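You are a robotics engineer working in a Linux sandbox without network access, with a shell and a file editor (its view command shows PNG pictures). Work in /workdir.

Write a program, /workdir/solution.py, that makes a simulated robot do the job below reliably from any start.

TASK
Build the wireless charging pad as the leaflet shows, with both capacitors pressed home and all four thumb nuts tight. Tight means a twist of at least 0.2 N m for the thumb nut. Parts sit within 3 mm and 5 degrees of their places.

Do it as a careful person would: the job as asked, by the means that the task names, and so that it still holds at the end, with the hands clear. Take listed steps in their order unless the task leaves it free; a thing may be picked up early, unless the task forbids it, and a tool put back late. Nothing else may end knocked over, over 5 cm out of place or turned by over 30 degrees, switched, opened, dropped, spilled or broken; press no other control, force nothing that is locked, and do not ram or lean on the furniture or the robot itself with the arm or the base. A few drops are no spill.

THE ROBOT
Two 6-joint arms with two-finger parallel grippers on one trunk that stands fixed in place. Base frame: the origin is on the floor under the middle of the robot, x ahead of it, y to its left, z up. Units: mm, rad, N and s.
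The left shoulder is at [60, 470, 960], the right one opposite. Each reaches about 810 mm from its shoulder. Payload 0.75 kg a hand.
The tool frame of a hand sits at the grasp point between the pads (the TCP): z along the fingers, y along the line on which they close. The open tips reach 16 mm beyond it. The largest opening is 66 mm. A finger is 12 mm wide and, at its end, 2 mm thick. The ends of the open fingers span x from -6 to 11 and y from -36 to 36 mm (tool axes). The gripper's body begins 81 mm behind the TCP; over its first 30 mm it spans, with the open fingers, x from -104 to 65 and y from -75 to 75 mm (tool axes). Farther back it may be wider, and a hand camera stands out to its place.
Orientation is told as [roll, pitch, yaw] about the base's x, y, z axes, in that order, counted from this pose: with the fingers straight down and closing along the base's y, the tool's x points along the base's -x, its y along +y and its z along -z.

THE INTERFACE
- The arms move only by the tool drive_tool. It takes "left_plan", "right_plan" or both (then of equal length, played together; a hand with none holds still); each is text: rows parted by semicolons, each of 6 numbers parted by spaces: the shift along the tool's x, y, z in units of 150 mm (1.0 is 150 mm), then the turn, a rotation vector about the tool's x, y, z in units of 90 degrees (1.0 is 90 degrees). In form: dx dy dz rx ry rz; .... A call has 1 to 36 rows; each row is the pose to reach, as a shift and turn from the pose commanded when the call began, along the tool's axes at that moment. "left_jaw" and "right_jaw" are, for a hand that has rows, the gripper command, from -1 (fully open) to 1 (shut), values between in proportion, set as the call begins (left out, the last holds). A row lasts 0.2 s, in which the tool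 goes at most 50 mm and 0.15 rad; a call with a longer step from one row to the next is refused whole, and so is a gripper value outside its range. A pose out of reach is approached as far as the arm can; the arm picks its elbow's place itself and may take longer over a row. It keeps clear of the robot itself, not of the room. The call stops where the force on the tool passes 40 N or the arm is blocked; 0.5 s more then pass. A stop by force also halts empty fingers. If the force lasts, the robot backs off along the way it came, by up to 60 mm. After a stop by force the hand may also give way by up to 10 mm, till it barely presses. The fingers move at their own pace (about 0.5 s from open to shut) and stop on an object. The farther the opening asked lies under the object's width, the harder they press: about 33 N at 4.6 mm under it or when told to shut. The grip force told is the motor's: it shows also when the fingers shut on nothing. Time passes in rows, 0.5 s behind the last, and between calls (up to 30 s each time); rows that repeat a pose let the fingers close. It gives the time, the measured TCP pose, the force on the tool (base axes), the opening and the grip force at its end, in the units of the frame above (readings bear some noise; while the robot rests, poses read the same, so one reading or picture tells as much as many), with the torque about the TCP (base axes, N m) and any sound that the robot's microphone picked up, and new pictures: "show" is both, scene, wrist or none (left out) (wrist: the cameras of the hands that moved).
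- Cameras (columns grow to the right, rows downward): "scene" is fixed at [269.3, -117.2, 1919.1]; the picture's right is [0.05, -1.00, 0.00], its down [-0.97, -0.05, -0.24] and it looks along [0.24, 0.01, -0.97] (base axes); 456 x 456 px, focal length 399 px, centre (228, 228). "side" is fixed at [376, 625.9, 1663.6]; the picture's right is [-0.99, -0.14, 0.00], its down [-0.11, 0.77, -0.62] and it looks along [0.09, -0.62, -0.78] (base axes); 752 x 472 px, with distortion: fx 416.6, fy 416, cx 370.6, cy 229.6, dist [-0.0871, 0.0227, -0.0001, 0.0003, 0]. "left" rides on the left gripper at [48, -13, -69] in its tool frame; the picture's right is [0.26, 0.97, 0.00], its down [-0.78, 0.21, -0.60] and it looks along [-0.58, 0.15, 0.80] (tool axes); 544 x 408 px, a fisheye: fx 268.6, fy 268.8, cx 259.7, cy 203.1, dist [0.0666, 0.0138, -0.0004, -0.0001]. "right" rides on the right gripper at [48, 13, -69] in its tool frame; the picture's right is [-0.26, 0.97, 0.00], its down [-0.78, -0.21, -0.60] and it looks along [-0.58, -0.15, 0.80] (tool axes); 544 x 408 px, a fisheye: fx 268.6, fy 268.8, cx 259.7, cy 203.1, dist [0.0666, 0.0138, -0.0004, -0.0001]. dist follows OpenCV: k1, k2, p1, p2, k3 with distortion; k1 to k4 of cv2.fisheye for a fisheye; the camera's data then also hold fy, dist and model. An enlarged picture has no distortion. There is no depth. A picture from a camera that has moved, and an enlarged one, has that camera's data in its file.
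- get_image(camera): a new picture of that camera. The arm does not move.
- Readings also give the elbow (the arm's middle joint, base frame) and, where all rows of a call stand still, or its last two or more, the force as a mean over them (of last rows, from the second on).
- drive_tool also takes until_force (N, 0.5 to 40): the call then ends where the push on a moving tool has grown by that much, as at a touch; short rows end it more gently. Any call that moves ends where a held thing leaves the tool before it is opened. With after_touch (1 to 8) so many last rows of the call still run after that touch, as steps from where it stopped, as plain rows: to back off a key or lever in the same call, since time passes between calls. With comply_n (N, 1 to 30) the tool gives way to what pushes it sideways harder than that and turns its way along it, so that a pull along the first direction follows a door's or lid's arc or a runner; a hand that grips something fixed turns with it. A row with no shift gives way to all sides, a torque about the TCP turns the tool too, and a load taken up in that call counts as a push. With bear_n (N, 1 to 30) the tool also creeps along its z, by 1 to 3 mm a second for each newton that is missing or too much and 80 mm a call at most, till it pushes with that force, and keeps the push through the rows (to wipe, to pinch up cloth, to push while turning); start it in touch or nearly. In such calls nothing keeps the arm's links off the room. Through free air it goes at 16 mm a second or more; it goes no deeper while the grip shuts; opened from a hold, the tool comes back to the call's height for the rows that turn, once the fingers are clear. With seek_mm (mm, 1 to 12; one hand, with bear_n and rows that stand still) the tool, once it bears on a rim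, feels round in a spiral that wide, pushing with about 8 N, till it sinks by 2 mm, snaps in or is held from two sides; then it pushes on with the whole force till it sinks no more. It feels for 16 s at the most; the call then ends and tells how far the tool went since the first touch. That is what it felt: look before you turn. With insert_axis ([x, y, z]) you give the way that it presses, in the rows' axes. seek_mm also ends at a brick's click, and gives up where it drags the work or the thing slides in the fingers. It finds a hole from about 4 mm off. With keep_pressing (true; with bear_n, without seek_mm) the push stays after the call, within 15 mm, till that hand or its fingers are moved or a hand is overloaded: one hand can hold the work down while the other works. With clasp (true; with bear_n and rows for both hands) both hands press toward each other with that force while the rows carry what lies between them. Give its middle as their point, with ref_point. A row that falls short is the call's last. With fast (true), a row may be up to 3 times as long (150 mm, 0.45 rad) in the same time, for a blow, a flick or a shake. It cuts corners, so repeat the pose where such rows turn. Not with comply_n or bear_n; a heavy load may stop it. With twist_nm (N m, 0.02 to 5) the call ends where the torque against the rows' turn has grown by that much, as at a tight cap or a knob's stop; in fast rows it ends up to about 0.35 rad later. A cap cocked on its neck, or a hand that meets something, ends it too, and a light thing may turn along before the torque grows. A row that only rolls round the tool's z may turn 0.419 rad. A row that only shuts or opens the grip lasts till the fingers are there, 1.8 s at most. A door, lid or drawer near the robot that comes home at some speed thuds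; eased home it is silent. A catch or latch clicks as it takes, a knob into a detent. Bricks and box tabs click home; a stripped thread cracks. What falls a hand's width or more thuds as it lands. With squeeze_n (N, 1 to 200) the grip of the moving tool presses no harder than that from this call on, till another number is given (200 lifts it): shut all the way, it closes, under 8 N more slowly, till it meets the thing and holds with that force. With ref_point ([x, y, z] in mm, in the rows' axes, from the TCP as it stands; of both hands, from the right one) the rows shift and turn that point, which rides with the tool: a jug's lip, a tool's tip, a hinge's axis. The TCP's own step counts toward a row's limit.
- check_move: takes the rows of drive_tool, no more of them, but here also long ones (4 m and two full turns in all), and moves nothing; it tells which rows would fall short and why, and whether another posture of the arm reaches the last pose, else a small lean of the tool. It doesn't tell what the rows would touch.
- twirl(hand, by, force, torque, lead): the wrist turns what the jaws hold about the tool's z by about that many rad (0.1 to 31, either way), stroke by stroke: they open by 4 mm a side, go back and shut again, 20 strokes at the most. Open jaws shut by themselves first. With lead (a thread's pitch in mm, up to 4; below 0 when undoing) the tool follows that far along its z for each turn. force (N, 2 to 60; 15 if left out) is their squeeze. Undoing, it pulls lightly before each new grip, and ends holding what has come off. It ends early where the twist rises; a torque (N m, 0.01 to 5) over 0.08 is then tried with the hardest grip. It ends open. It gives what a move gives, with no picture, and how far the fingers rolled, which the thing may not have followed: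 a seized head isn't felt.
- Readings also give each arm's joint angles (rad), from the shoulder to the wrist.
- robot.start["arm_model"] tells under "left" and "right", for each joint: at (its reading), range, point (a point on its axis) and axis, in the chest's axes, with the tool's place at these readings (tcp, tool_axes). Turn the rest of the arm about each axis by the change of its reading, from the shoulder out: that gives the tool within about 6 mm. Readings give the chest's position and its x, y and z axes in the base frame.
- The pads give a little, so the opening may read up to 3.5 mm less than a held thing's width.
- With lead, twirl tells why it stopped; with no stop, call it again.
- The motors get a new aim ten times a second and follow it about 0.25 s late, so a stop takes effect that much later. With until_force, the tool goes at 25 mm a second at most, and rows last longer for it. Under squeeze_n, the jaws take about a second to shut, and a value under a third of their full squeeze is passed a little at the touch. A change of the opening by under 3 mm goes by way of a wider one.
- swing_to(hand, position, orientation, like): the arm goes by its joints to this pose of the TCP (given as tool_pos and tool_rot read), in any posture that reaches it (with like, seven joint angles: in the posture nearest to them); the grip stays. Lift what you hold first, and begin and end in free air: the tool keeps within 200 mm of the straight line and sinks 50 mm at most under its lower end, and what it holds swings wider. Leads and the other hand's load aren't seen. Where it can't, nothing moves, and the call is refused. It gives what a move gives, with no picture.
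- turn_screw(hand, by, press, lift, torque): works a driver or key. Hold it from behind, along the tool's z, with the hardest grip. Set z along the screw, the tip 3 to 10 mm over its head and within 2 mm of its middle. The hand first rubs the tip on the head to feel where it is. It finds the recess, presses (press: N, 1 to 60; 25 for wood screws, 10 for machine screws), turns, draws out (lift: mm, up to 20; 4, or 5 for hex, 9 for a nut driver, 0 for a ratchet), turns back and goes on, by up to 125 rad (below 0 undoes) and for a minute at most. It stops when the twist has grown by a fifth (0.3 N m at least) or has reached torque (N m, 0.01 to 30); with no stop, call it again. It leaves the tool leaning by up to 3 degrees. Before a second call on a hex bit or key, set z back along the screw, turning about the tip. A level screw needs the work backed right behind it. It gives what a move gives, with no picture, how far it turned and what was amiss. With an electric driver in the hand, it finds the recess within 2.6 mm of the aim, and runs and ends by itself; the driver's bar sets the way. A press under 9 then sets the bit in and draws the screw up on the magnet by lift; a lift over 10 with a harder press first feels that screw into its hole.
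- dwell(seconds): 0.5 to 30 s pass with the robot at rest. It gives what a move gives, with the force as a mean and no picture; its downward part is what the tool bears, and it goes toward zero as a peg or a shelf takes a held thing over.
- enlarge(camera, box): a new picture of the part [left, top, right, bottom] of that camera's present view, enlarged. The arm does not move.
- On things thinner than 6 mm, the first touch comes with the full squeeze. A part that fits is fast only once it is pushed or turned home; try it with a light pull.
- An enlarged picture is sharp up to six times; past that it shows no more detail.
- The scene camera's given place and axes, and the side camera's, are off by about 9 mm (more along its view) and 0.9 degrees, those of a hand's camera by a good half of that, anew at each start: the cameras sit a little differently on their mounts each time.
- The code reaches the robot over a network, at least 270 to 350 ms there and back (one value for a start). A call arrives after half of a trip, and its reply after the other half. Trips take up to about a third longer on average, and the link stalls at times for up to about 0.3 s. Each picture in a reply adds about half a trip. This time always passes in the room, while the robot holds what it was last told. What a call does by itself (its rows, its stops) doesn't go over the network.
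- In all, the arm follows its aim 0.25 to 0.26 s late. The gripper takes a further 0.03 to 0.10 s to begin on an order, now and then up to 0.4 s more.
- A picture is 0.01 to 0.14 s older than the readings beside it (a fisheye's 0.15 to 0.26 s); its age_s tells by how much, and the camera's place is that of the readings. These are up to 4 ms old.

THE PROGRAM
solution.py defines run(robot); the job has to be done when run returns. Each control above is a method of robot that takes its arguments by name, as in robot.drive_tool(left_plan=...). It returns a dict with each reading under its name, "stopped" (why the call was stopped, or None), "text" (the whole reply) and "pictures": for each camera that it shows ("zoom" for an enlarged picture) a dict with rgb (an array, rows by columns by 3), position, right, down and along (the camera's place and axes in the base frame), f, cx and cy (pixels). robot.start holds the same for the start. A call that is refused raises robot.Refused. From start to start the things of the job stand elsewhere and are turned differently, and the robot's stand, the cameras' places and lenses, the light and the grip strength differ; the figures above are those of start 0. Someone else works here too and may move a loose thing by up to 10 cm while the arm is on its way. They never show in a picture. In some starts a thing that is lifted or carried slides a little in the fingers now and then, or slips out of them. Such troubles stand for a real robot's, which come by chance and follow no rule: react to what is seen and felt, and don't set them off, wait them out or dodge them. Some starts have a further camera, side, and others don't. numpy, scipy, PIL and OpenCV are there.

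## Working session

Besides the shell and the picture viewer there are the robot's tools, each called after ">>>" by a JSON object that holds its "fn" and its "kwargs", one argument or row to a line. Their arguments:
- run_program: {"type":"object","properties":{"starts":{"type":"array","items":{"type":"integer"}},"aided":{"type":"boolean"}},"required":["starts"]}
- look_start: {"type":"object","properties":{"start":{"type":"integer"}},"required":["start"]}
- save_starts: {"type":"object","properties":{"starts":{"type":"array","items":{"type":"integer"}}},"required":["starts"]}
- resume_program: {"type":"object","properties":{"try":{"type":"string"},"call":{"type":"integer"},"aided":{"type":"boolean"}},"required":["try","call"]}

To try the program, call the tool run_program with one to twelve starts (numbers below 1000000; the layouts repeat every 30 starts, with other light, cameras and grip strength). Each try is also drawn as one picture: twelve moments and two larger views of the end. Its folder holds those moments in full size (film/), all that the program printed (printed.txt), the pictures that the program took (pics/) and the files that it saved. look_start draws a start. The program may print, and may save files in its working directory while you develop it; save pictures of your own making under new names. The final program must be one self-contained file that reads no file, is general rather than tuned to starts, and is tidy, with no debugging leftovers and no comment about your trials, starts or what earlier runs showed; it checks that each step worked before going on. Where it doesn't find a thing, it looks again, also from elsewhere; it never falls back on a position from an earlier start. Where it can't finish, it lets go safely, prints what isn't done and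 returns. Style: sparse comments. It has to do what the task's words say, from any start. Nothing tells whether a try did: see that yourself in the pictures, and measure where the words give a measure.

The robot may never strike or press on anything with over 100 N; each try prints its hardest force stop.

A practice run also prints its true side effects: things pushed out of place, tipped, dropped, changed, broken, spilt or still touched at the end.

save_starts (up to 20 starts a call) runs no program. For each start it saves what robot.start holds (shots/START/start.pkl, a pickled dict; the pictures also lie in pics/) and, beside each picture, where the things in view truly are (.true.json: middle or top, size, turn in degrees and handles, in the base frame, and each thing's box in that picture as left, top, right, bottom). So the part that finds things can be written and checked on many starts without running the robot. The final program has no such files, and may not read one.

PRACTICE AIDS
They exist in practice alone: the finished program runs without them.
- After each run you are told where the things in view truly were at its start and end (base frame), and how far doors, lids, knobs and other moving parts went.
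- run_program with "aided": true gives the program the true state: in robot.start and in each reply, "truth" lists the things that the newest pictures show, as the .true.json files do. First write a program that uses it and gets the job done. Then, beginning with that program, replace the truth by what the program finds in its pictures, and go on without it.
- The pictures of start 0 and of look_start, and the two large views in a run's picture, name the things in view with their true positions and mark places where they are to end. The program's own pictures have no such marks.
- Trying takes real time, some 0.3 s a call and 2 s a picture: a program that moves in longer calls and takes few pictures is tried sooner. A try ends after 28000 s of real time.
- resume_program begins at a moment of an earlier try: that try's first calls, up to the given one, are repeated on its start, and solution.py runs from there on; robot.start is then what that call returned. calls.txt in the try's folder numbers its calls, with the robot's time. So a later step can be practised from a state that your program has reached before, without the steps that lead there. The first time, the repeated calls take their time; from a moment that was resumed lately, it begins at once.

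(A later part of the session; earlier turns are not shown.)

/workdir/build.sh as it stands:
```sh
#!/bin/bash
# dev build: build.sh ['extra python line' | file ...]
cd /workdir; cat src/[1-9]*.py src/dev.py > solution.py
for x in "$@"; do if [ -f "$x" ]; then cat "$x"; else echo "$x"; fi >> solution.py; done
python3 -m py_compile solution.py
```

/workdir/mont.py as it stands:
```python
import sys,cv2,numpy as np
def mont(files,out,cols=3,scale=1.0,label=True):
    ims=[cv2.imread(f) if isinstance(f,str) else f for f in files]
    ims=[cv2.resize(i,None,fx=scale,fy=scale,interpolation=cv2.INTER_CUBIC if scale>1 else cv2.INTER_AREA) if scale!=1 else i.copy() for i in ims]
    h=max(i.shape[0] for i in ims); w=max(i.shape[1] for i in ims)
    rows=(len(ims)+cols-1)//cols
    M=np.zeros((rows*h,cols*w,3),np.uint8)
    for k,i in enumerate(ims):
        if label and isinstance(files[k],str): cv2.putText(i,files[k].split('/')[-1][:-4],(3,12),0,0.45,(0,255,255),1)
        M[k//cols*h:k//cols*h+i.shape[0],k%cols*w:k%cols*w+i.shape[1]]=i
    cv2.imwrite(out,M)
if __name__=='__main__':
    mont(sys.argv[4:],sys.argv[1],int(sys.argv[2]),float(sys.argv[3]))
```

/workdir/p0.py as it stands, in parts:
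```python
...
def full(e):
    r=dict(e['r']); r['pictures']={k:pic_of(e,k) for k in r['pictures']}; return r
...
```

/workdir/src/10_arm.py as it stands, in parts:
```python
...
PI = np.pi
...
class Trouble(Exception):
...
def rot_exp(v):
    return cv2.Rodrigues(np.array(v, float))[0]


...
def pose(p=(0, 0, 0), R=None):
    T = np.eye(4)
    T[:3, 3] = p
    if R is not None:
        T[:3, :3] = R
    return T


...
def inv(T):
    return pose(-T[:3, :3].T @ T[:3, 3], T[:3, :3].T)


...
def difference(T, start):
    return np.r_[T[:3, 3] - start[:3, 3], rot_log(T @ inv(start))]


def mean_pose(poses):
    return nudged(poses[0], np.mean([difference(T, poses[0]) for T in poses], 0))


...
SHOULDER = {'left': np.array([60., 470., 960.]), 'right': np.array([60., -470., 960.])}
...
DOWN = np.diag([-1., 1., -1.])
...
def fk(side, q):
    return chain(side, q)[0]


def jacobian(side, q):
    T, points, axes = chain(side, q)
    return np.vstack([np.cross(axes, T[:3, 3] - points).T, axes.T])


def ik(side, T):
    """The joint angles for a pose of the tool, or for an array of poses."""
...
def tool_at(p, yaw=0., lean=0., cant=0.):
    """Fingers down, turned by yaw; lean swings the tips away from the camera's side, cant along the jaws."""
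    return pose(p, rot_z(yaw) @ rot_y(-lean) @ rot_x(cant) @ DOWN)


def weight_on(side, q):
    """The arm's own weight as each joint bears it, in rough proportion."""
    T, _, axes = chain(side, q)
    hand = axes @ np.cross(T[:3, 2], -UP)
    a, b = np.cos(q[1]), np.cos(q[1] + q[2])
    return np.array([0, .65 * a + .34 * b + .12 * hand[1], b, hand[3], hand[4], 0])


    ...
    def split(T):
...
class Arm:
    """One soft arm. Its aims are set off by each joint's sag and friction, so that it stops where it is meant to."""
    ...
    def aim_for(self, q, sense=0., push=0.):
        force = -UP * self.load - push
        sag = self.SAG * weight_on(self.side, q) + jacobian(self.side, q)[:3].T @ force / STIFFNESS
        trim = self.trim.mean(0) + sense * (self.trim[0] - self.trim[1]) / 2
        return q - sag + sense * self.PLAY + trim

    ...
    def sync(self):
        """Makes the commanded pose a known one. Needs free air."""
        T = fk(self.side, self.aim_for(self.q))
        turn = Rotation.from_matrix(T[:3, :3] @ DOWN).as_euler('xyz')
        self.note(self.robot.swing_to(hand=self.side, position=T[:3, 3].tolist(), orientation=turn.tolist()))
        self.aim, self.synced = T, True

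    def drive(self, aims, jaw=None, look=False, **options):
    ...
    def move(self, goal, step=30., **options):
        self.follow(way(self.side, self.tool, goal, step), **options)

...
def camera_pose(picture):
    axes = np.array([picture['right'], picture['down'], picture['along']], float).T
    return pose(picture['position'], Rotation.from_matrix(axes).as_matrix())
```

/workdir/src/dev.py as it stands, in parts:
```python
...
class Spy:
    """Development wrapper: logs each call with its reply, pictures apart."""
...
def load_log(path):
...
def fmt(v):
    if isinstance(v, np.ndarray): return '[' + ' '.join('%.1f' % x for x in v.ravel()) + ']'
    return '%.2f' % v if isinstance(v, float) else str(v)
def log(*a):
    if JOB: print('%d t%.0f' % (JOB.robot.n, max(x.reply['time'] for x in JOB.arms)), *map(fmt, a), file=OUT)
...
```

>>> {"fn": "run_program", "kwargs": {
  "starts": [0,3]
}}

```text
start 0: the program ran to its end; ended at 1288 s after 439 calls; force stops 0; side effects: none; picture: runs/014_start0/film.png
truly, at the start (base frame, mm): pad base middle [600.0, -60.0, 774.0], turned -90.0 degrees; ferrite bar middle [557.0, 282.0, 751.0], turned 179.0 degrees; ferrite bar middle [474.0, 133.0, 751.0], turned 28.0 degrees; ferrite bar middle [730.0, 383.0, 746.0], turned -82.0 degrees; ferrite bar middle [401.0, 302.0, 746.0], turned -122.0 degrees; ferrite bar middle [573.0, 381.0, 746.0], turned 62.0 degrees; ferrite bar middle [411.0, -14.0, 746.0], turned 66.0 degrees; copper coil middle [637.0, 164.0, 757.0], turned -4.0 degrees; clear cover middle [641.0, -325.0, 770.0], turned -90.0 degrees; spacer middle [433.0, -94.0, 760.0], turned 159.0 degrees; spacer middle [501.0, -393.0, 765.0], turned -157.0 degrees; spacer middle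 [548.0, -177.0, 760.0], turned 69.0 degrees; spacer middle [533.0, -525.0, 760.0], turned -164.0 degrees; film capacitor middle [493.0, 328.0, 764.0], turned -77.0 degrees; film capacitor middle [648.0, 379.0, 758.0], turned -49.0 degrees; thumb nut middle [527.0, -272.0, 752.0], turned 39.0 degrees
truly, at the end (base frame, mm): pad base middle [470.0, -36.0, 772.0], turned -90.0 degrees; ferrite bar middle [406.0, -12.0, 754.0], turned 150.0 degrees; ferrite bar middle [487.0, -12.0, 756.0], turned 29.0 degrees; ferrite bar middle [490.0, -61.0, 758.0], turned 149.0 degrees; ferrite bar middle [407.0, -58.0, 757.0], turned -151.0 degrees; ferrite bar middle [446.0, 12.0, 755.0], turned 90.0 degrees; ferrite bar middle [446.0, -82.0, 755.0], turned 90.0 degrees; copper coil middle [637.0, 164.0, 757.0], turned -4.0 degrees; clear cover middle [641.0, -325.0, 770.0], turned -90.0 degrees; spacer middle [527.0, -325.0, 765.0], turned 123.0 degrees; spacer middle [501.0, -393.0, 765.0], turned -157.0 degrees; spacer middle [489.0, -222.0, 765.0], turned 67.0 degrees; spacer middle [533.0, -525.0, 760.0], turned -164.0 degrees; film capacitor middle [493.0, 328.0, 764.0], turned -77.0 degrees; film capacitor middle [648.0, 379.0, 758.0], turned -49.0 degrees; thumb nut middle [527.0, -272.0, 752.0], turned 39.0 degrees
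Not done: not every ferrite bar is in place.

start 3: the program ran to its end; ended at 385 s after 140 calls; force stops 1, the hardest at 40 N; side effects: pad ferrite5 is still touched; picture: runs/014_start3/film.png
truly, at the start (base frame, mm): pad base middle [446.0, -54.0, 774.0], turned -93.0 degrees; ferrite bar middle [280.0, 403.0, 746.0], turned -79.0 degrees; ferrite bar middle [394.0, 302.0, 751.0], turned -5.0 degrees; ferrite bar middle [623.0, 181.0, 746.0], turned 0.0 degrees; ferrite bar middle [511.0, 381.0, 746.0], turned 162.0 degrees; ferrite bar middle [280.0, -123.0, 746.0], turned 88.0 degrees; ferrite bar middle [325.0, 251.0, 751.0], turned -153.0 degrees; copper coil middle [481.0, 160.0, 757.0], turned -90.0 degrees; clear cover middle [491.0, -325.0, 770.0], turned -90.0 degrees; spacer middle [441.0, -444.0, 765.0], turned -134.0 degrees; spacer middle [309.0, -261.0, 765.0], turned -72.0 degrees; spacer middle [349.0, -256.0, 765.0], turned 2.0 degrees; spacer middle [564.0, -206.0, 765.0], turned 76.0 degrees; film capacitor middle [346.0, 407.0, 758.0], turned 77.0 degrees; film capacitor middle [653.0, 273.0, 758.0], turned 53.0 degrees; thumb nut middle [265.0, -491.0, 747.0], turned -5.0 degrees
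truly, at the end (base frame, mm): pad base middle [415.0, -31.0, 774.0], turned -94.0 degrees; ferrite bar middle [280.0, 403.0, 746.0], turned -79.0 degrees; ferrite bar middle [396.0, 300.0, 751.0], turned -5.0 degrees; ferrite bar middle [623.0, 181.0, 746.0], turned 0.0 degrees; ferrite bar middle [394.0, 16.0, 760.0], turned 85.0 degrees; ferrite bar middle [280.0, -123.0, 746.0], turned 88.0 degrees; ferrite bar middle [357.0, 394.0, 944.0], turned 169.0 degrees; copper coil middle [482.0, 158.0, 757.0], turned -90.0 degrees; clear cover middle [491.0, -325.0, 770.0], turned -90.0 degrees; spacer middle [441.0, -444.0, 765.0], turned -134.0 degrees; spacer middle [309.0, -261.0, 765.0], turned -72.0 degrees; spacer middle [349.0, -256.0, 765.0], turned 2.0 degrees; spacer middle [564.0, -206.0, 765.0], turned 76.0 degrees; film capacitor middle [346.0, 407.0, 758.0], turned 77.0 degrees; film capacitor middle [653.0, 273.0, 758.0], turned 53.0 degrees; thumb nut middle [265.0, -491.0, 747.0], turned -5.0 degrees
Not done: not every ferrite bar is in place.
```

```bash
cd /workdir; head -95 runs/014_start0/out.txt | cut -c1-210
```

```text
0 t0 CHECKPOINT
2 t2 CHECKPOINT
4 t8 first sight left fingers 0.87 0.87
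5 t14 sight 0.87 [-1.6 -2.1 1.0 0.1 0.4 -0.1]
6 t18 sight 0.86 [0.7 0.5 -0.2 0.1 -0.2 0.1]
7 t22 sight 0.81 [-1.1 0.0 -0.1 0.1 0.1 -0.1]
8 t26 sight 0.83 [0.1 -0.4 0.1 -0.0 -0.0 0.0]
9 t31 sight 0.76 [0.2 -0.3 -0.3 -0.2 0.0 -0.2]
10 t35 sight 0.91 [0.4 -0.3 -0.1 -0.1 -0.1 -0.1]
19 t68 first sight right fingers 0.93 0.90
20 t74 sight 0.83 [0.2 -0.8 -0.3 -0.4 -0.0 -0.2]
21 t78 sight 0.87 [2.1 0.4 1.2 -0.1 -0.3 -0.1]
22 t82 sight 0.83 [-0.3 0.9 0.7 0.2 0.1 0.1]
23 t86 sight 0.88 [-0.5 0.3 0.4 -0.0 -0.1 -0.0]
24 t91 sight 0.86 [-0.3 0.4 0.3 0.0 -0.1 0.0]
25 t96 sight 0.91 [0.1 0.3 -0.5 0.1 -0.3 0.0]
32 t121 found coil 0.76/1.53 (631,147,745 t0)
32 t121 found cover 0.82/1.54 (634,-327,759 t0)
32 t121 found capacitor 0.86/1.56 (491,328,766 t0) 0.85/1.53 (646,378,761 t0)
32 t121 found thumb nut 0.74/1.67 (412,-151,747 t0) 0.72/1.65 (521,-274,752 t0) 0.71/1.64 (381,-451,747 t0) 0.65/1.58 (548,-475,747 t0)
32 t121 found spacer 0.98/1.62 (525,-527,760 t0) 0.94/1.59 (494,-394,765 t0) 0.90/1.56 (542,-178,760 t0) 0.87/1.48 (428,-95,760 t0)
32 t121 found ferrite bar 0.97/1.64 (728,381,746 t0) 0.89/1.58 (405,-14,746 t0) 0.96/1.56 (554,282,751 t0) 0.83/1.50 (571,381,746 t0) 0.75/1.41 (398,303,746 t0) 0.80/1.40 (470,133,751 t0)
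32 t121 CHECKPOINT
32 t121 carry thumb nut r(412,-151,747 t0) w25 l0 q1.32 g9 -> r(398,-218,747 t0) w25 l0 q1.59 g9 stop
33 t137 refit thumb nut 0.63 188 False [-0.3 0.2 2.2 6.5 -11.3 -0.7]
33 t137 CHECKPOINT
33 t137 carry thumb nut r(412,-151,749 t13) w25 l6 q1.42 g9 -> r(398,-218,747 t0) w25 l8 q1.46 g9 stop
35 t146 refit thumb nut 0.61 408 True [0.1 0.3 -2.0 -6.4 11.4 -0.0]
35 t146 CHECKPOINT
35 t146 carry thumb nut r(412,-150,747 t0) w25 l0 q1.32 g9 -> r(398,-218,747 t0) w25 l0 q1.59 g9 stop
36 t150 refit thumb nut 0.62 204 True [0.2 0.1 -0.2 -0.0 -0.0 -0.0]
41 t159 shut 23.50 of 24.70 [0.2 -0.8 -1.5 -0.3 0.4 0.1] q2 1.31
42 t161 held 0.51 180 [1.6 0.1 -1.6 0.2 0.3 1.4] w 23.5
43 t166 held 0.39 181 [-0.2 -0.0 0.1 -0.1 1.2 0.2] w 23.5
46 t171 down [-0.3 0.7 0.9 0.4 -0.2 0.1]
49 t177 refit thumb nut 0.59 174 False [0.6 -0.1 3.1 -0.6 -13.6 0.4]
49 t177 CHECKPOINT
49 t177 carry spacer r(428,-95,760 t0) w16 l0 q1.01 g9 -> r(404,-164,760 t0) w16 l0 q1.40 g9 stop
50 t181 refit spacer 0.92 213 True [-0.4 0.1 -0.0 0.1 -0.0 -0.0]
55 t190 shut 14.60 of 16 [0.6 0.1 2.6 0.3 -0.4 0.2] q2 1.02
56 t192 held 0.73 170 [0.4 -0.1 -0.8 0.2 -0.1 -2.0] w 14.6
57 t197 held 0.68 171 [0.0 -0.0 0.0 0.1 0.2 -0.2] w 14.6
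61 t203 down [0.1 -0.4 0.3 0.1 0.1 0.0]
64 t208 refit spacer 1.01 213 True [1.4 -0.6 -0.2 -0.1 -0.0 0.0]
64 t208 CHECKPOINT
64 t208 carry ferrite bar r(405,-14,746 t0) w15 l12 q0.99 g9 -> r(476,-266,751 t0) w15 l12 q1.60 g9 stop
65 t213 refit ferrite bar 0.71 223 True [-0.1 -0.3 0.0 -0.0 0.1 0.4]
68 t219 shut 13.90 of 15 [-0.5 0.2 -0.4 -0.1 0.1 -0.1] q2 0.99
69 t222 held 0.65 141 [0.2 -0.1 -0.1 0.1 -0.9 0.1] w 13.9
70 t228 held 0.33 141 [-0.1 -0.0 0.3 0.0 0.4 0.3] w 13.9
73 t232 down [0.6 0.3 -0.4 0.0 -0.2 0.1]
76 t238 refit ferrite bar 0.51 222 True [0.4 -0.9 0.4 -0.0 0.2 0.2]
76 t238 CHECKPOINT
76 t238 slide right 1.70 [-134.7 31.9 -0.0 0.0 0.0 0.0]
77 t242 base 0.88 700 [-0.2 -0.1 -0.1 -0.0 -0.1 0.0]
81 t249 shut 19.70 of 20.00 [-0.2 0.4 0.1 0.1 -0.2 0.5] q2 0.67
82 t251 sliding [0.5 -1.7 0.2 0.2 0.3 -0.7] [-0.4 1.4 0.0 0.0 0.0 0.4]
83 t254 sliding [-0.7 1.0 0.3 0.0 0.6 -0.1] [0.1 0.6 0.0 0.0 0.0 0.4]
84 t255 sliding [-0.9 0.4 0.5 0.3 0.5 0.1] [0.9 0.3 0.0 0.0 0.0 0.4]
85 t257 sliding [-0.5 0.2 0.8 0.2 0.6 -0.1] [1.3 0.1 0.0 0.0 0.0 0.4]
86 t259 sliding [-0.8 0.7 0.8 -0.0 0.4 0.0] [1.9 -0.4 0.0 0.0 0.0 0.4]
87 t261 sliding [-10.4 6.1 -0.8 0.0 0.8 1.5] [10.2 -5.3 0.0 0.0 0.0 -0.3]
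88 t263 sliding [-10.6 6.0 -0.9 -0.4 1.1 1.5] [18.7 -10.1 0.0 0.0 0.0 -1.1]
91 t269 base 0.83 700 [1.6 0.9 -0.8 -0.1 -0.9 -1.4]
91 t269 CHECKPOINT
91 t269 slide right 0.18 [9.5 -6.8 -0.0 0.0 0.0 -0.1]
92 t272 base 0.83 700 [-0.2 0.1 -0.8 0.0 -0.9 -0.0]
95 t278 shut 19.70 of 20.00 [-0.0 0.6 -0.7 -0.1 0.1 0.0] q2 0.96
96 t280 sliding [10.1 -10.0 -0.0 -0.6 -0.6 -0.7] [-8.1 8.0 0.0 0.0 0.0 0.3]
97 t281 sliding [5.5 -6.2 -0.1 -1.3 -0.5 -1.0] [-12.4 12.9 0.0 0.0 0.0 0.8]
98 t284 sliding [5.6 -6.0 -0.1 -1.8 -0.3 -0.8] [-16.9 17.7 0.0 0.0 0.0 1.2]
101 t289 base 0.86 700 [-0.3 0.5 -0.9 -0.0 -0.8 0.8]
101 t289 CHECKPOINT
101 t289 routes ferrite bar [11.5 0.0 0.8 0.6 3.5 3.1]
101 t289 carry ferrite bar r(477,-267,751 t0) w15 l0 q1.38 g9 -> r(400,-59,757 t0) w15 l0 q0.96 g9 seat
102 t295 refit ferrite bar 0.69 164 False [0.3 1.1 1.7 -6.9 8.7 -1.6]
102 t295 CHECKPOINT
102 t295 routes ferrite bar [11.5 0.1 0.8 0.6 3.5 3.1]
102 t295 carry ferrite bar r(477,-266,752 t11) w15 l5 q1.28 g9 -> r(400,-59,757 t0) w15 l6 q1.10 g9 seat
104 t305 refit ferrite bar 0.72 423 True [-0.6 -0.5 -1.6 6.9 -8.8 1.0]
104 t305 CHECKPOINT
104 t305 routes ferrite bar [11.5 0.0 0.8 0.6 3.5 3.1]
104 t305 carry ferrite bar r(477,-266,751 t0) w15 l0 q1.38 g9 -> r(400,-59,757 t0) w15 l0 q0.96 g9 seat
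105 t310 refit ferrite bar 0.67 181 False [1.0 0.7 1.1 -6.7 8.1 -1.1]
105 t310 CHECKPOINT
105 t310 routes ferrite bar [11.5 0.1 0.8 0.6 3.5 3.1]
105 t310 carry ferrite bar r(478,-265,752 t11) w15 l5 q1.29 g9 -> r(400,-59,757 t0) w15 l6 q1.10 g9 seat
107 t321 refit ferrite bar 0.72 423 True [-1.1 -0.8 -1.2 6.7 -8.1 1.2]
107 t321 CHECKPOINT
107 t321 routes ferrite bar [11.5 0.0 0.8 0.6 3.5 3.1]
107 t321 carry ferrite bar r(476,-266,751 t0) w15 l0 q1.38 g9 -> r(400,-59,757 t0) w15 l0 q0.96 g9 seat
108 t326 refit ferrite bar 0.69 181 False [0.5 0.5 2.4 -7.2 10.0 -1.3]
108 t326 CHECKPOINT
108 t326 routes ferrite bar [11.5 0.1 0.8 0.6 3.5 3.1]
108 t326 carry ferrite bar r(477,-266,753 t12) w15 l6 q1.25 g9 -> r(400,-59,757 t0) w15 l6 q1.10 g9 seat
```

```bash
cd /workdir; tail -n +22 runs/014_start3/out.txt | cut -c1-210 | head -80
```

```text
32 t121 found ferrite bar 0.95/1.64 (619,192,746 t0) 0.76/1.52 (281,-118,746 t0) 0.80/1.51 (273,408,746 t0) 0.84/1.47 (388,309,751 t0) 0.76/1.45 (504,389,746 t0) 0.79/1.44 (320,257,750 t0)
32 t121 CHECKPOINT
32 t121 carry thumb nut l(284,23,747 t0) w25 l0 q1.17 g9 -> l(354,122,752 t0) w25 l0 q1.41 g9 stop
34 t139 refit thumb nut 0.66 202 True [-0.1 0.6 0.2 -0.0 -0.0 0.0]
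38 t146 shut 23.60 of 24.70 [0.4 -0.4 0.3 0.3 -0.0 -0.3] q2 1.17
39 t149 held 0.40 189 [0.6 0.4 0.4 0.1 2.1 0.3] w 23.6
40 t154 held 0.45 189 [0.0 0.0 -0.1 0.1 1.6 1.1] w 23.6
44 t160 down [-0.6 0.2 0.1 0.1 0.1 -0.0]
47 t166 refit thumb nut 0.71 202 True [0.1 -0.4 -0.1 -0.1 -0.1 -0.0]
47 t166 CHECKPOINT
47 t166 slide right 0.05 [-32.7 22.8 -0.0 -0.0 0.0 2.9]
49 t177 base 0.81 700 [0.0 0.1 0.1 -0.0 0.0 0.0]
53 t184 shut 19.60 of 20.00 [0.3 0.7 0.2 0.0 -0.1 -0.0] q2 0.93
54 t185 sliding [-1.3 1.3 0.8 1.0 0.9 -1.1] [1.0 -1.0 0.0 0.0 0.0 0.5]
55 t187 sliding [-5.5 3.2 1.3 0.7 0.9 0.3] [5.5 -3.6 0.0 0.0 0.0 0.4]
56 t188 sliding [1.1 -1.6 1.5 0.6 1.0 -0.2] [4.6 -2.3 0.0 0.0 0.0 0.5]
57 t190 sliding [0.6 -0.5 1.5 0.7 1.1 -0.2] [4.1 -1.9 0.0 0.0 0.0 0.6]
60 t196 base 0.82 700 [0.6 1.0 0.2 0.1 0.0 -4.3]
60 t196 CHECKPOINT
60 t196 routes ferrite bar [1.8 0.7 1.9 0.1 0.1 2.9]
60 t196 carry ferrite bar l(388,309,751 t0) w15 l6 q1.91 g9 -> l(352,4,757 t0) w15 l6 q0.98 g9 seat
62 t206 refit ferrite bar 0.71 204 False [0.9 1.1 -2.8 0.0 -2.0 -0.7]
62 t206 CHECKPOINT
62 t206 routes ferrite bar [1.8 0.7 2.8 2.3 0.1 0.2]
62 t206 carry ferrite bar l(504,389,746 t0) w15 l6 q1.54 g9 -> l(394,25,757 t0) w15 l6 q0.92 g9 seat
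63 t211 refit ferrite bar 0.61 222 True [-1.2 0.5 0.0 0.0 0.0 -0.0]
66 t217 shut 13.90 of 15 [0.9 0.4 0.1 0.1 0.2 0.3] q2 1.54
67 t220 held 0.51 137 [-1.4 0.0 0.3 -0.1 0.6 0.3] w 13.9
68 t226 held 0.45 138 [-0.2 0.1 0.1 0.0 -0.2 -0.6] w 13.9
68 t226 base 0.72 354 [-0.2 0.3 0.2 0.1 -0.0 0.1]
69 t228 held 0.50 138 [0.1 -0.0 -0.1 0.0 0.4 -0.2] w 13.9
69 t228 base 0.71 357 [0.0 -0.0 0.2 0.1 -0.1 0.0]
75 t236 lined up [1.1 -2.6 2.2 -0.7 -0.4 0.2] q2 0.93
76 t238 lower 0.00 0.00 [0.6 -2.6 4.2 -0.7 -0.4 -0.3]
77 t239 lower 0.00 2.00 [-0.0 -1.8 1.9 -0.5 -0.3 -0.2]
78 t241 lower 0.00 4.00 [0.2 -1.9 1.7 -0.3 -0.5 -0.1]
81 t246 base 0.81 700 [0.0 0.2 0.5 -0.0 -0.1 -0.1]
81 t246 inspect ferrite bar 0.40 224 [-0.1 -2.6 2.7 -0.8 -0.7 -0.3]
81 t246 refit ferrite bar 0.51 179 False [-0.7 5.2 4.8 -1.5 -1.0 2.1]
81 t246 CHECKPOINT
81 t246 routes ferrite bar [1.8 0.3 1.9 1000.0 1.1 0.2]
81 t246 carry ferrite bar l(320,257,750 t0) w15 l6 q1.98 g9 -> l(352,5,757 t0) w15 l6 q0.99 g9 seat
82 t254 refit ferrite bar 0.60 204 False [0.2 1.8 -1.7 0.0 -1.3 -0.9]
87 t262 shut 14.10 of 15 [0.4 0.1 0.8 0.1 -0.1 -0.1] q2 2.00
88 t265 held 0.69 133 [-0.4 0.3 -1.4 0.2 1.7 0.8] w 13.9
89 t271 held 0.46 140 [0.4 -0.1 -0.2 0.1 0.1 0.1] w 13.9
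89 t271 base 0.66 291 [0.3 -0.1 -0.1 -0.0 0.1 0.2]
90 t273 held 0.49 140 [-0.1 0.0 -0.5 -0.2 -1.0 -0.4] w 13.9
90 t273 base 0.62 291 [0.1 0.1 -0.4 0.0 0.1 0.0]
92 t276 lined up [0.1 0.3 -0.3 -0.3 0.0 -0.2] q2 1.00
93 t277 lower 0.00 0.00 [0.6 -0.5 4.3 -0.2 -0.2 -0.2]
94 t279 lower 0.00 2.00 [0.3 -0.8 4.1 -0.1 -0.3 -0.1]
95 t280 TROUBLE the left arm was stopped: stopped in row 3 (left hand): the force on the tool passed its limit at 40 N (the readings are from after the stop); the commanded pose is now the measured one
97 t284 TROUBLE there is no room for a ferrite bar
98 t287 TROUBLE there is no room for a ferrite bar
99 t290 TROUBLE there is no room for a ferrite bar
100 t292 TROUBLE there is no room for a ferrite bar
101 t295 TROUBLE there is no room for a ferrite bar
102 t298 TROUBLE there is no room for a ferrite bar
103 t300 TROUBLE there is no room for a ferrite bar
104 t302 TROUBLE there is no room for a ferrite bar
105 t305 TROUBLE there is no room for a ferrite bar
106 t307 TROUBLE there is no room for a ferrite bar
107 t309 TROUBLE there is no room for a ferrite bar
108 t311 TROUBLE there is no room for a ferrite bar
109 t313 TROUBLE there is no room for a ferrite bar
110 t315 TROUBLE there is no room for a ferrite bar
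111 t317 TROUBLE there is no room for a ferrite bar
112 t319 TROUBLE there is no room for a ferrite bar
113 t320 TROUBLE there is no room for a ferrite bar
114 t323 TROUBLE there is no room for a ferrite bar
115 t324 TROUBLE there is no room for a ferrite bar
116 t326 TROUBLE there is no room for a ferrite bar
117 t328 TROUBLE there is no room for a ferrite bar
118 t330 TROUBLE there is no room for a ferrite bar
119 t332 TROUBLE there is no room for a ferrite bar
120 t334 TROUBLE there is no room for a ferrite bar
121 t336 TROUBLE there is no room for a ferrite bar
122 t339 TROUBLE there is no room for a ferrite bar
123 t341 TROUBLE there is no room for a ferrite bar
```

```bash
cd /workdir; cat > sn.py <<'E'
import sys,glob,cv2,numpy as np
from mont import mont
# sn.py size cols run:pattern ...
size,cols=int(sys.argv[1]),int(sys.argv[2]); ims=[]
for a in sys.argv[3:]:
    run,pats=a.split(':'); r,s=run.split('_')
    for pat in pats.split(','):
        if '-' in pat:
            lo,rest=pat.split('-'); hi=''.join(c for c in rest if c.isdigit()); nm=rest[len(hi):]
            fs=[f for f in sorted(glob.glob(f'runs/{int(r):03d}_start{s}/snaps/*_{nm}*.jpg')) if int(lo)<=int(f.split('/')[-1][:4])<=int(hi)]
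        else:
            n=''.join(c for c in pat if c.isdigit()); nm=pat[len(n):]
            fs=sorted(glob.glob(f'runs/{int(r):03d}_start{s}/snaps/{("%04d"%int(n)) if n else "*"}_{nm}*.jpg'))
        for f in fs:
            im=cv2.imread(f); k=size/im.shape[1]; im=cv2.resize(im,None,fx=k,fy=k,interpolation=cv2.INTER_AREA if k<1 else cv2.INTER_CUBIC)
            cv2.putText(im,s+' '+f.split('/')[-1].lstrip('0').rsplit('_',1)[0],(2,12),0,.42,(0,255,255),1); ims.append(im)
mont(ims,'v/a.png',cols)
E
python3 sn.py 300 5 14_0:33,42,43,49,65,69,70,102,105 14_3:62,67,68h,81i,82,89h
```

```text
(no output)
```

View /workdir/v/a.png

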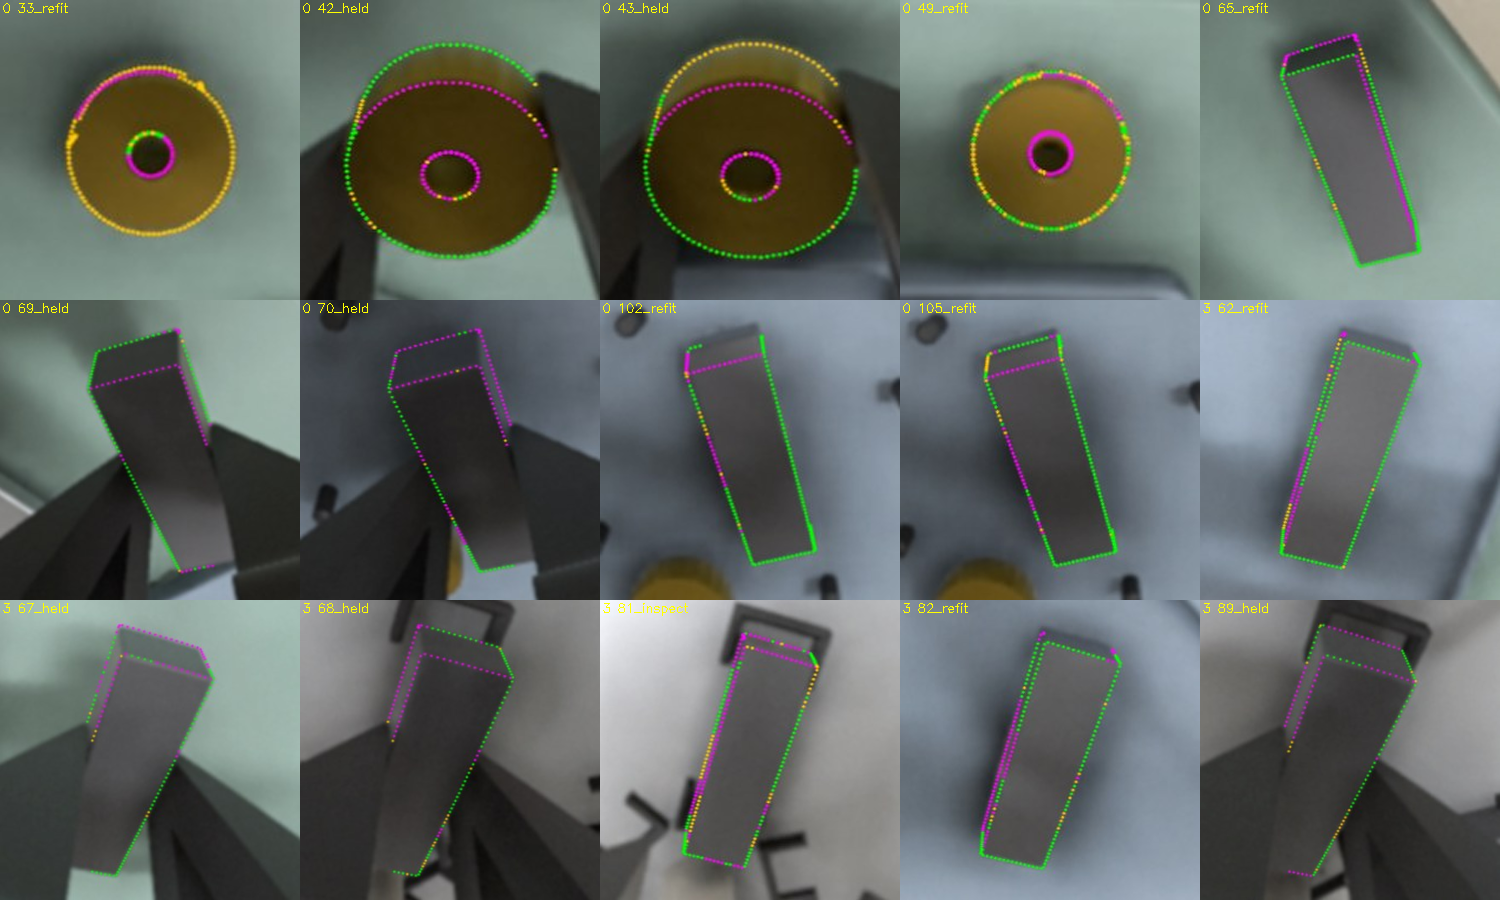

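```bash
cd /workdir; cat > lg.py <<'E'
exec(open('/workdir/p0.py').read())
def rows_end(t):
    v=np.array(t.split(';')[-1].split(),float); return pose(v[:3]*150,rot_exp(v[3:]*PI/2))
def walk(run):
    L=load_log(f'runs/{run}/log.pkl'); aim={}
    for e in L:
        r,kw=e['r'],e['kw']; read={s:pose(r[s+'_tool_pos'],Rotation.from_euler('xyz',r[s+'_tool_rot']).as_matrix()@DOWN) for s in SHOULDER if s+'_tool_pos' in r}; side=None
        if e['name']=='swing_to': side=kw['hand']; aim[side]=pose(kw['position'],Rotation.from_euler('xyz',kw['orientation']).as_matrix()@DOWN)
        for s in SHOULDER:
            if s+'_plan' in kw: side=s; aim[s]=read[s] if r['stopped'] else aim[s]@rows_end(kw[s+'_plan'])
        if side: yield e,side,aim[side],read[side]
if __name__=='__main__':
    r,s=sys.argv[1].split('_'); lo,hi=map(int,sys.argv[2:4])
    for e,side,aim,read in walk(f'{int(r):03d}_start{s}'):
        if lo<=e['n']<=hi:
            r=e['r']; print(e['n'],side[0],'rows',e['kw'].get(side+'_plan','').count(';')+1,'read',fmt(read[:3,3]),'aim-read',fmt(aim[:3,3]-read[:3,3]),'dq',fmt((ik(side,aim)-ik(side,read))*1000),'F',fmt(np.array(r[side+'_wrist_force'])),'w',r[side+'_gripper_width'],r.get('heard',''),(r['stopped'] or '')[:50])
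E
python3 lg.py 14_3 66 96;  python3 lg.py 14_0 50 56; ls runs/014_start3 runs/014_start3/pics | head -20
```

```text
66 l rows 4 read [513.9 384.0 760.1] aim-read [0.7 -3.0 3.6] dq [-4.0 -10.0 5.3 -9.0 -6.6 5.9] F [1.1 0.7 4.9] w 13.9  
67 l rows 8 read [513.7 383.4 805.0] aim-read [11.1 -2.5 20.6] dq [-1.6 -34.5 -16.4 0.0 -0.7 -0.0] F [-0.6 -0.8 -3.7] w 13.9  
68 l rows 27 read [394.3 11.3 788.2] aim-read [-0.6 -4.1 5.8] dq [-5.2 -7.8 -4.3 -1.0 -1.3 2.0] F [1.3 -0.4 1.4] w 13.9  
69 l rows 4 read [394.7 13.0 786.5] aim-read [0.3 -5.5 8.2] dq [-5.9 -8.6 -11.5 0.9 2.5 -0.3] F [-1.2 2.0 1.1] w 13.9  
70 l rows 3 read [394.6 12.8 782.1] aim-read [3.4 -1.1 6.5] dq [5.5 -11.2 0.5 -7.8 -4.6 12.2] F [0.4 -0.2 1.6] w 13.9  
71 l rows 2 read [393.6 13.0 781.0] aim-read [2.0 -7.3 22.3] dq [-6.1 -40.7 3.3 2.1 -6.9 -2.3] F [3.8 -4.9 -2.2] w 13.9  
72 l rows 2 read [394.2 12.6 781.8] aim-read [7.3 -9.9 28.2] dq [-0.3 -39.5 -18.0 -2.7 -0.5 0.8] F [-0.5 -0.3 -4.3] w 13.9  
73 l rows 2 read [393.8 13.4 781.3] aim-read [4.4 -6.5 23.3] dq [-0.3 -39.1 -3.1 -3.7 -1.2 0.8] F [6.7 -9.4 -3.5] w 13.9  
74 l rows 2 read [395.2 11.8 784.0] aim-read [2.8 -9.1 18.6] dq [-6.0 -24.9 -13.8 -1.0 -2.3 0.7] F [-3.4 4.9 -1.1] w 13.9  
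75 l rows 2 read [395.0 10.2 784.6] aim-read [2.7 -3.8 8.7] dq [-0.1 -9.8 -10.3 -1.0 1.7 7.0] F [-1.5 0.7 2.2] w 13.9  
76 l rows 4 read [394.6 10.2 779.8] aim-read [3.6 1.4 2.5] dq [5.4 -6.2 3.5 3.3 -5.5 2.7] F [-2.2 -0.3 5.2] w 13.9  
77 l rows 3 read [394.0 11.0 777.4] aim-read [3.3 3.0 -1.7] dq [5.5 2.4 0.7 8.0 -2.1 -8.2] F [-4.6 4.4 8.8] w 14.1  
78 l rows 3 read [394.1 10.9 777.1] aim-read [0.8 7.3 -10.1] dq [7.3 12.2 10.4 6.6 -2.1 -1.6] F [-1.7 -0.3 15.2] w 13.9  
79 l rows 1 read [394.0 11.1 777.6] aim-read [4.0 -5.7 15.3] dq [-0.8 -26.0 -0.4 -1.8 -11.7 1.7] F [-2.3 2.6 0.8] w 13.9  
80 l rows 4 read [395.0 9.4 777.7] aim-read [3.0 -4.0 15.2] dq [-1.0 -26.4 -0.4 1.9 -1.7 1.0] F [3.6 -5.7 -1.1] w 33.0  
81 l rows 9 read [392.9 11.4 832.1] aim-read [2.3 -8.8 27.9] dq [-6.6 -43.1 -9.9 -0.3 -3.9 1.6] F [0.0 0.6 -3.5] w 33.0  
82 l rows 27 read [322.5 249.1 807.6] aim-read [1.7 0.9 1.2] dq [3.1 -4.7 2.2 6.8 -4.5 -11.6] F [0.3 -1.0 2.4] w 66.0  
83 l rows 5 read [324.6 251.3 783.9] aim-read [-1.4 -1.5 0.9] dq [-7.8 -6.9 9.2 8.2 -13.0 -11.9] F [2.5 -0.9 2.7] w 33.0  
84 l rows 5 read [324.7 252.5 763.0] aim-read [-1.5 -2.2 -0.1] dq [-9.0 -2.8 7.3 8.6 -14.4 -12.8] F [-0.9 1.1 10.9] w 33.0  
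85 l rows 2 read [324.8 252.2 763.0] aim-read [2.0 -6.1 1.6] dq [-8.2 0.1 -8.3 -1.7 -8.9 -6.3] F [-5.1 6.5 10.6] w 32.5  
86 l rows 2 read [325.0 251.7 762.9] aim-read [-1.4 -0.5 -1.3] dq [-2.6 1.4 5.3 -1.1 -9.7 -0.9] F [-0.2 1.0 14.5] w 33.8  
87 l rows 4 read [324.8 253.2 762.9] aim-read [-1.2 -2.0 -1.3] dq [-3.8 2.0 4.0 -6.5 -13.6 0.6] F [-0.9 1.8 12.5] w 14.1  
88 l rows 8 read [324.5 252.5 808.6] aim-read [6.9 -6.3 11.9] dq [1.8 -25.9 -13.9 -6.4 1.3 13.5] F [-0.8 0.2 -4.0] w 13.9  
89 l rows 24 read [350.5 -9.9 782.8] aim-read [-0.3 -2.6 5.9] dq [-4.3 -12.1 3.6 5.2 -5.9 -8.8] F [1.2 -1.1 2.3] w 13.9  
90 l rows 4 read [351.4 -8.7 782.8] aim-read [6.4 -4.2 11.0] dq [5.3 -15.9 -5.5 1.5 -12.0 -6.1] F [-4.8 9.0 1.7] w 13.9  
91 l rows 3 read [352.2 -7.4 778.3] aim-read [6.2 -5.1 11.6] dq [4.1 -10.4 -19.5 1.9 3.5 1.4] F [-4.8 7.6 1.1] w 13.9  
92 l rows 2 read [352.7 -7.3 778.4] aim-read [6.4 -5.0 11.7] dq [4.5 -12.9 -14.5 1.3 -3.2 -0.5] F [-4.7 7.6 0.7] w 13.9  
93 l rows 3 read [353.2 -8.0 776.1] aim-read [2.6 -8.3 7.0] dq [-4.9 -3.6 -15.0 3.4 -14.6 -8.1] F [-7.8 13.4 7.9] w 13.9  
94 l rows 3 read [352.9 -8.3 775.8] aim-read [2.4 -2.8 -1.3] dq [1.1 6.2 -5.9 -1.1 -14.1 -4.1] F [-7.0 11.3 12.2] w 13.9  
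95 l rows 3 read [352.4 -7.4 772.0] aim-read [0.0 0.0 0.0] dq [0.0 0.0 0.0 0.0 0.0 0.0] F [-0.8 1.1 1.7] w 13.9  stopped in row 3 (left hand): the force on the too
96 l rows 9 read [353.6 -10.1 853.0] aim-read [4.6 -3.8 15.7] dq [4.2 -18.7 -16.2 -3.1 4.3 10.7] F [-1.0 0.3 -3.2] w 13.9  
50 r rows 14 read [435.8 -84.4 816.3] aim-read [-0.7 3.9 5.9] dq [5.5 -6.5 -8.7 1.3 6.4 -3.4] F [1.4 1.2 1.6] w 66.0  
51 r rows 5 read [435.6 -84.0 793.3] aim-read [-1.0 4.2 5.6] dq [6.6 -6.9 -6.8 0.3 5.4 4.9] F [0.8 0.6 2.7] w 34.1  
52 r rows 5 read [435.1 -82.2 770.6] aim-read [2.3 6.4 9.9] dq [5.3 -11.8 -12.7 -1.2 1.4 5.5] F [-2.4 -3.7 1.4] w 34.1  
53 r rows 2 read [434.5 -83.1 769.6] aim-read [7.0 3.1 21.5] dq [-6.1 -39.3 -0.9 2.0 1.3 0.4] F [5.5 6.9 -4.2] w 34.1  
54 r rows 2 read [435.4 -83.1 773.6] aim-read [8.9 5.6 21.8] dq [-4.5 -32.2 -15.3 -0.6 3.0 -0.0] F [3.8 4.7 -4.1] w 34.1  
55 r rows 4 read [435.9 -84.0 773.9] aim-read [8.4 6.5 21.5] dq [-4.1 -31.2 -16.3 3.9 2.1 0.0] F [2.2 2.0 -0.3] w 14.6  
56 r rows 8 read [435.7 -84.4 817.3] aim-read [6.2 6.6 24.9] dq [0.6 -41.6 -7.5 -2.0 -6.8 2.3] F [-1.0 -0.6 -4.1] w 14.6  
runs/014_start3:
calls.txt
film
film.png
log.pkl
out.txt
pics
printed.txt
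snaps
solution.py

runs/014_start3/pics:
000_left.json
000_left.png
000_right.json
000_right.png
000_scene.json
000_scene.png
000_side.json
000_side.png
```

```bash
cd /workdir; cat > t.py <<'E'
exec(open('/workdir/lg.py').read().split("if __name__")[0])
for run in ('014_start0','014_start3'):
    W=list(walk(run))
    for s in SHOULDER:
        E=[(e,aim,read) for e,side,aim,read in W if side==s and s in e['r']['pictures']]
        if len(E)<12: continue
        M=[inv(read)@camera_pose(e['r']['pictures'][s]) for e,aim,read in E]; m=mean_pose(M)
        D=np.array([difference(read,camera_pose(e['r']['pictures'][s])@inv(m)) for e,aim,read in E]); print(run,s,len(E),'noise',D.std(0)*[1,1,1,1000,1000,1000])
        Q=np.array([ik(s,camera_pose(e['r']['pictures'][s])@inv(m)) for e,aim,read in E]); JA=np.array([e['r'][s+'_joint angles'] for e,_,_ in E])
        print(' joint reading - ik: std',(np.delete(JA,2,1)*[1,-1,1,1,1,1]-Q).std(0)*1000,(np.delete(JA,2,1)+Q).std(0)*1000)
        print(' quant',[round(abs(np.exp(1j*Q[:,k]*4096).mean()),2) for k in range(6)])
        # stiffness
        X=[];Y=[]
        for e,side,aim,read in W:
            if side==s and not e['r']['stopped']:
                q=ik(s,read); J=jacobian(s,q); tau=J.T@np.r_[e['r'][s+'_wrist_force'],1000*np.array(e['r'][s+'_moment'])]/1000
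                X.append(ik(s,aim)-q+Arm.SAG*weight_on(s,q)); Y.append(tau)
        X,Y=np.array(X),np.array(Y)
        for k in range(6):
            c=np.polyfit(X[:,k],Y[:,k],1); print('  j',k,'K %.1f off %.2f res %.2f N m; corr %.2f'%(-c[0],c[1],(Y[:,k]-np.polyval(c,X[:,k])).std(),np.corrcoef(X[:,k],Y[:,k])[0,1]))
print(E[3][0]['r']['text']); print(E[3][0]['r']['pictures'][s]['position'],E[3][0]['r'][s+'_tool_pos'],E[3][0]['r'][s+'_tool_rot'],E[3][0]['r'][s+'_joint angles'])
E
python3 t.py
```

```text
014_start0 left 47 noise [0.41 0.39 0.19 0.71 0.68 0.74]
 joint reading - ik: std [ 669.49  407.76    3.03  658.03    1.64 2483.44] [  0.89 407.76 612.65   1.18 559.85   1.31]
 quant [np.float64(0.19), np.float64(0.11), np.float64(0.02), np.float64(0.16), np.float64(0.13), np.float64(0.1)]
  j 0 K 53.3 off 0.08 res 0.45 N m; corr -0.42
  j 1 K 61.1 off 0.14 res 1.38 N m; corr -0.53
  j 2 K 105.6 off 0.15 res 1.39 N m; corr -0.62
  j 3 K 8.0 off 0.02 res 0.17 N m; corr -0.22
  j 4 K 37.9 off 0.10 res 1.17 N m; corr -0.19
  j 5 K 4.2 off 0.00 res 0.05 N m; corr -0.54
014_start0 right 137 noise [0.25 0.27 0.17 0.77 0.75 0.62]
 joint reading - ik: std [  0.76 300.68   1.69   0.9    1.1    0.75] [ 424.06  300.68  559.81  229.45  453.95 1788.77]
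 quant [np.float64(0.12), np.float64(0.04), np.float64(0.02), np.float64(0.12), np.float64(0.05), np.float64(0.06)]
  j 0 K 67.4 off -0.06 res 0.36 N m; corr -0.87
  j 1 K 60.6 off -0.03 res 1.35 N m; corr -0.51
  j 2 K 123.2 off -0.07 res 1.35 N m; corr -0.62
  j 3 K 30.4 off 0.01 res 0.17 N m; corr -0.58
  j 4 K 31.8 off 0.17 res 1.13 N m; corr -0.16
  j 5 K 5.3 off 0.00 res 0.04 N m; corr -0.49
014_start3 left 28 noise [0.28 0.34 0.17 0.63 0.73 0.66]
 joint reading - ik: std [ 640.72  593.43    1.97  266.61    1.02 1304.46] [  0.74 593.43 878.3    1.24 596.48   0.78]
 quant [np.float64(0.09), np.float64(0.31), np.float64(0.13), np.float64(0.05), np.float64(0.05), np.float64(0.13)]
  j 0 K 3.7 off -0.08 res 0.30 N m; corr -0.20
  j 1 K 1.2 off -0.14 res 1.57 N m; corr -0.03
  j 2 K -2.5 off 0.04 res 1.58 N m; corr 0.27
  j 3 K 0.3 off -0.03 res 0.14 N m; corr -0.08
  j 4 K 3.8 off 0.16 res 1.07 N m; corr -0.50
  j 5 K 0.4 off -0.01 res 0.06 N m; corr -0.29
014_start3 right 16 noise [0.22 0.22 0.18 0.6  0.58 0.73]
 joint reading - ik: std [  0.64 744.69   1.79   0.92   0.8    0.57] [ 764.93  744.69  897.43  280.45  471.47 1205.35]
 quant [np.float64(0.19), np.float64(0.16), np.float64(0.12), np.float64(0.09), np.float64(0.05), np.float64(0.07)]
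  j 0 K 65.4 off -0.12 res 0.37 N m; corr -0.97
  j 1 K 16.0 off 0.07 res 0.91 N m; corr -0.18
  j 2 K 190.0 off 0.73 res 0.80 N m; corr -0.89
  j 3 K 63.8 off 0.03 res 0.19 N m; corr -0.94
  j 4 K 33.5 off 0.08 res 1.27 N m; corr -0.09
  j 5 K 8.8 off 0.01 res 0.03 N m; corr -0.75
time: 81.6
left_tool_pos: [309.8, 434.4, 1002.6]
left_tool_rot: [-0.1, -0.017, 0.052]
left_wrist_force: [-1.5, -0.6, -0.3]
left_mean force: [-1.69, -0.27, -0.58]
left_moment: [0.04, -0.03, -0.09]
left_gripper_width: 66.0
left_grip_force: 0.1
left_joint angles: [0.066, -0.353, 0.0, 2.128, 0.099, 1.34, 0.094]
left_elbow: [12.0, 472.9, 1262.1]
right_tool_pos: [450.1, -115.6, 888.2]
right_tool_rot: [0.3, -0.283, 1.323]
right_wrist_force: [6.7, 4.6, -2.0]
right_mean force: [6.44, 4.57, -1.39]
right_moment: [-0.02, -0.07, 0.03]
right_gripper_width: 66.0
right_grip_force: 0.0
right_joint angles: [0.586, 0.674, 0.0, 1.187, 0.424, 1.307, -0.897]
right_elbow: [254.9, -341.0, 1156.9]
right joints allow a turn about the tool's z of: [3.84, -2.094]
chest position: [-0.1, 0.0, 959.9]
chest axes: [[1.0, 0.0, 0.0], [0.0, 1.0, 0.0], [0.0, 0.0, 1.0]]
[ 441.9 -180.3  941.8] [450.1, -115.6, 888.2] [0.3, -0.283, 1.323] [0.586, 0.674, 0.0, 1.187, 0.424, 1.307, -0.897]
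```

```bash
cd /workdir; cat > e10.py <<'E'
def run(robot):
    robot=Spy(robot); a=Arm(robot,'left'); a.sync(); T=tool_at((400,20,900),-.5,.1); a.move(T); q=ik('left',T); q=a.aim_for(q); out=[]
    def go(tag,Q):
        a.drive([fk('left',x) for x in Q],look=True); out.append((tag,Q[-1]-q,a.picture and camera_pose(a.picture),a.read,a.reply['left_joint angles']))
    d=np.full(6,.04)
    def line(A,B,n): return [A+(B-A)*k/n for k in range(1,n+1)]
    for k in range(3): go('hold',[q])
    for k in range(7): go('plus',line(q,q+d,2)+[q+d]*2+line(q+d,q,4))
    for k in range(7): go('minus',line(q,q-d,2)+[q-d]*2+line(q-d,q,4))
    for k in range(6): go('slow',line(q,q-d,2)+[q-d]*2+line(q-d,q,16))
    for k in range(1,17): go('creep',[q+k*.001])
    for k in range(6): go('dither',[q+Arm.PLAY*2.2*(-1)**(j//2)*(1-j/20) for j in range(21)])
    for k in range(5):
        go('far',[q+d]); go('back',line(q+d,q,4))
    for k in range(6): go('long',[q]*10)
    pickle.dump((q,out,a.told_mount),open('exp.pkl','wb'))
E
./build.sh e10.py
```

```text
(no output)
```

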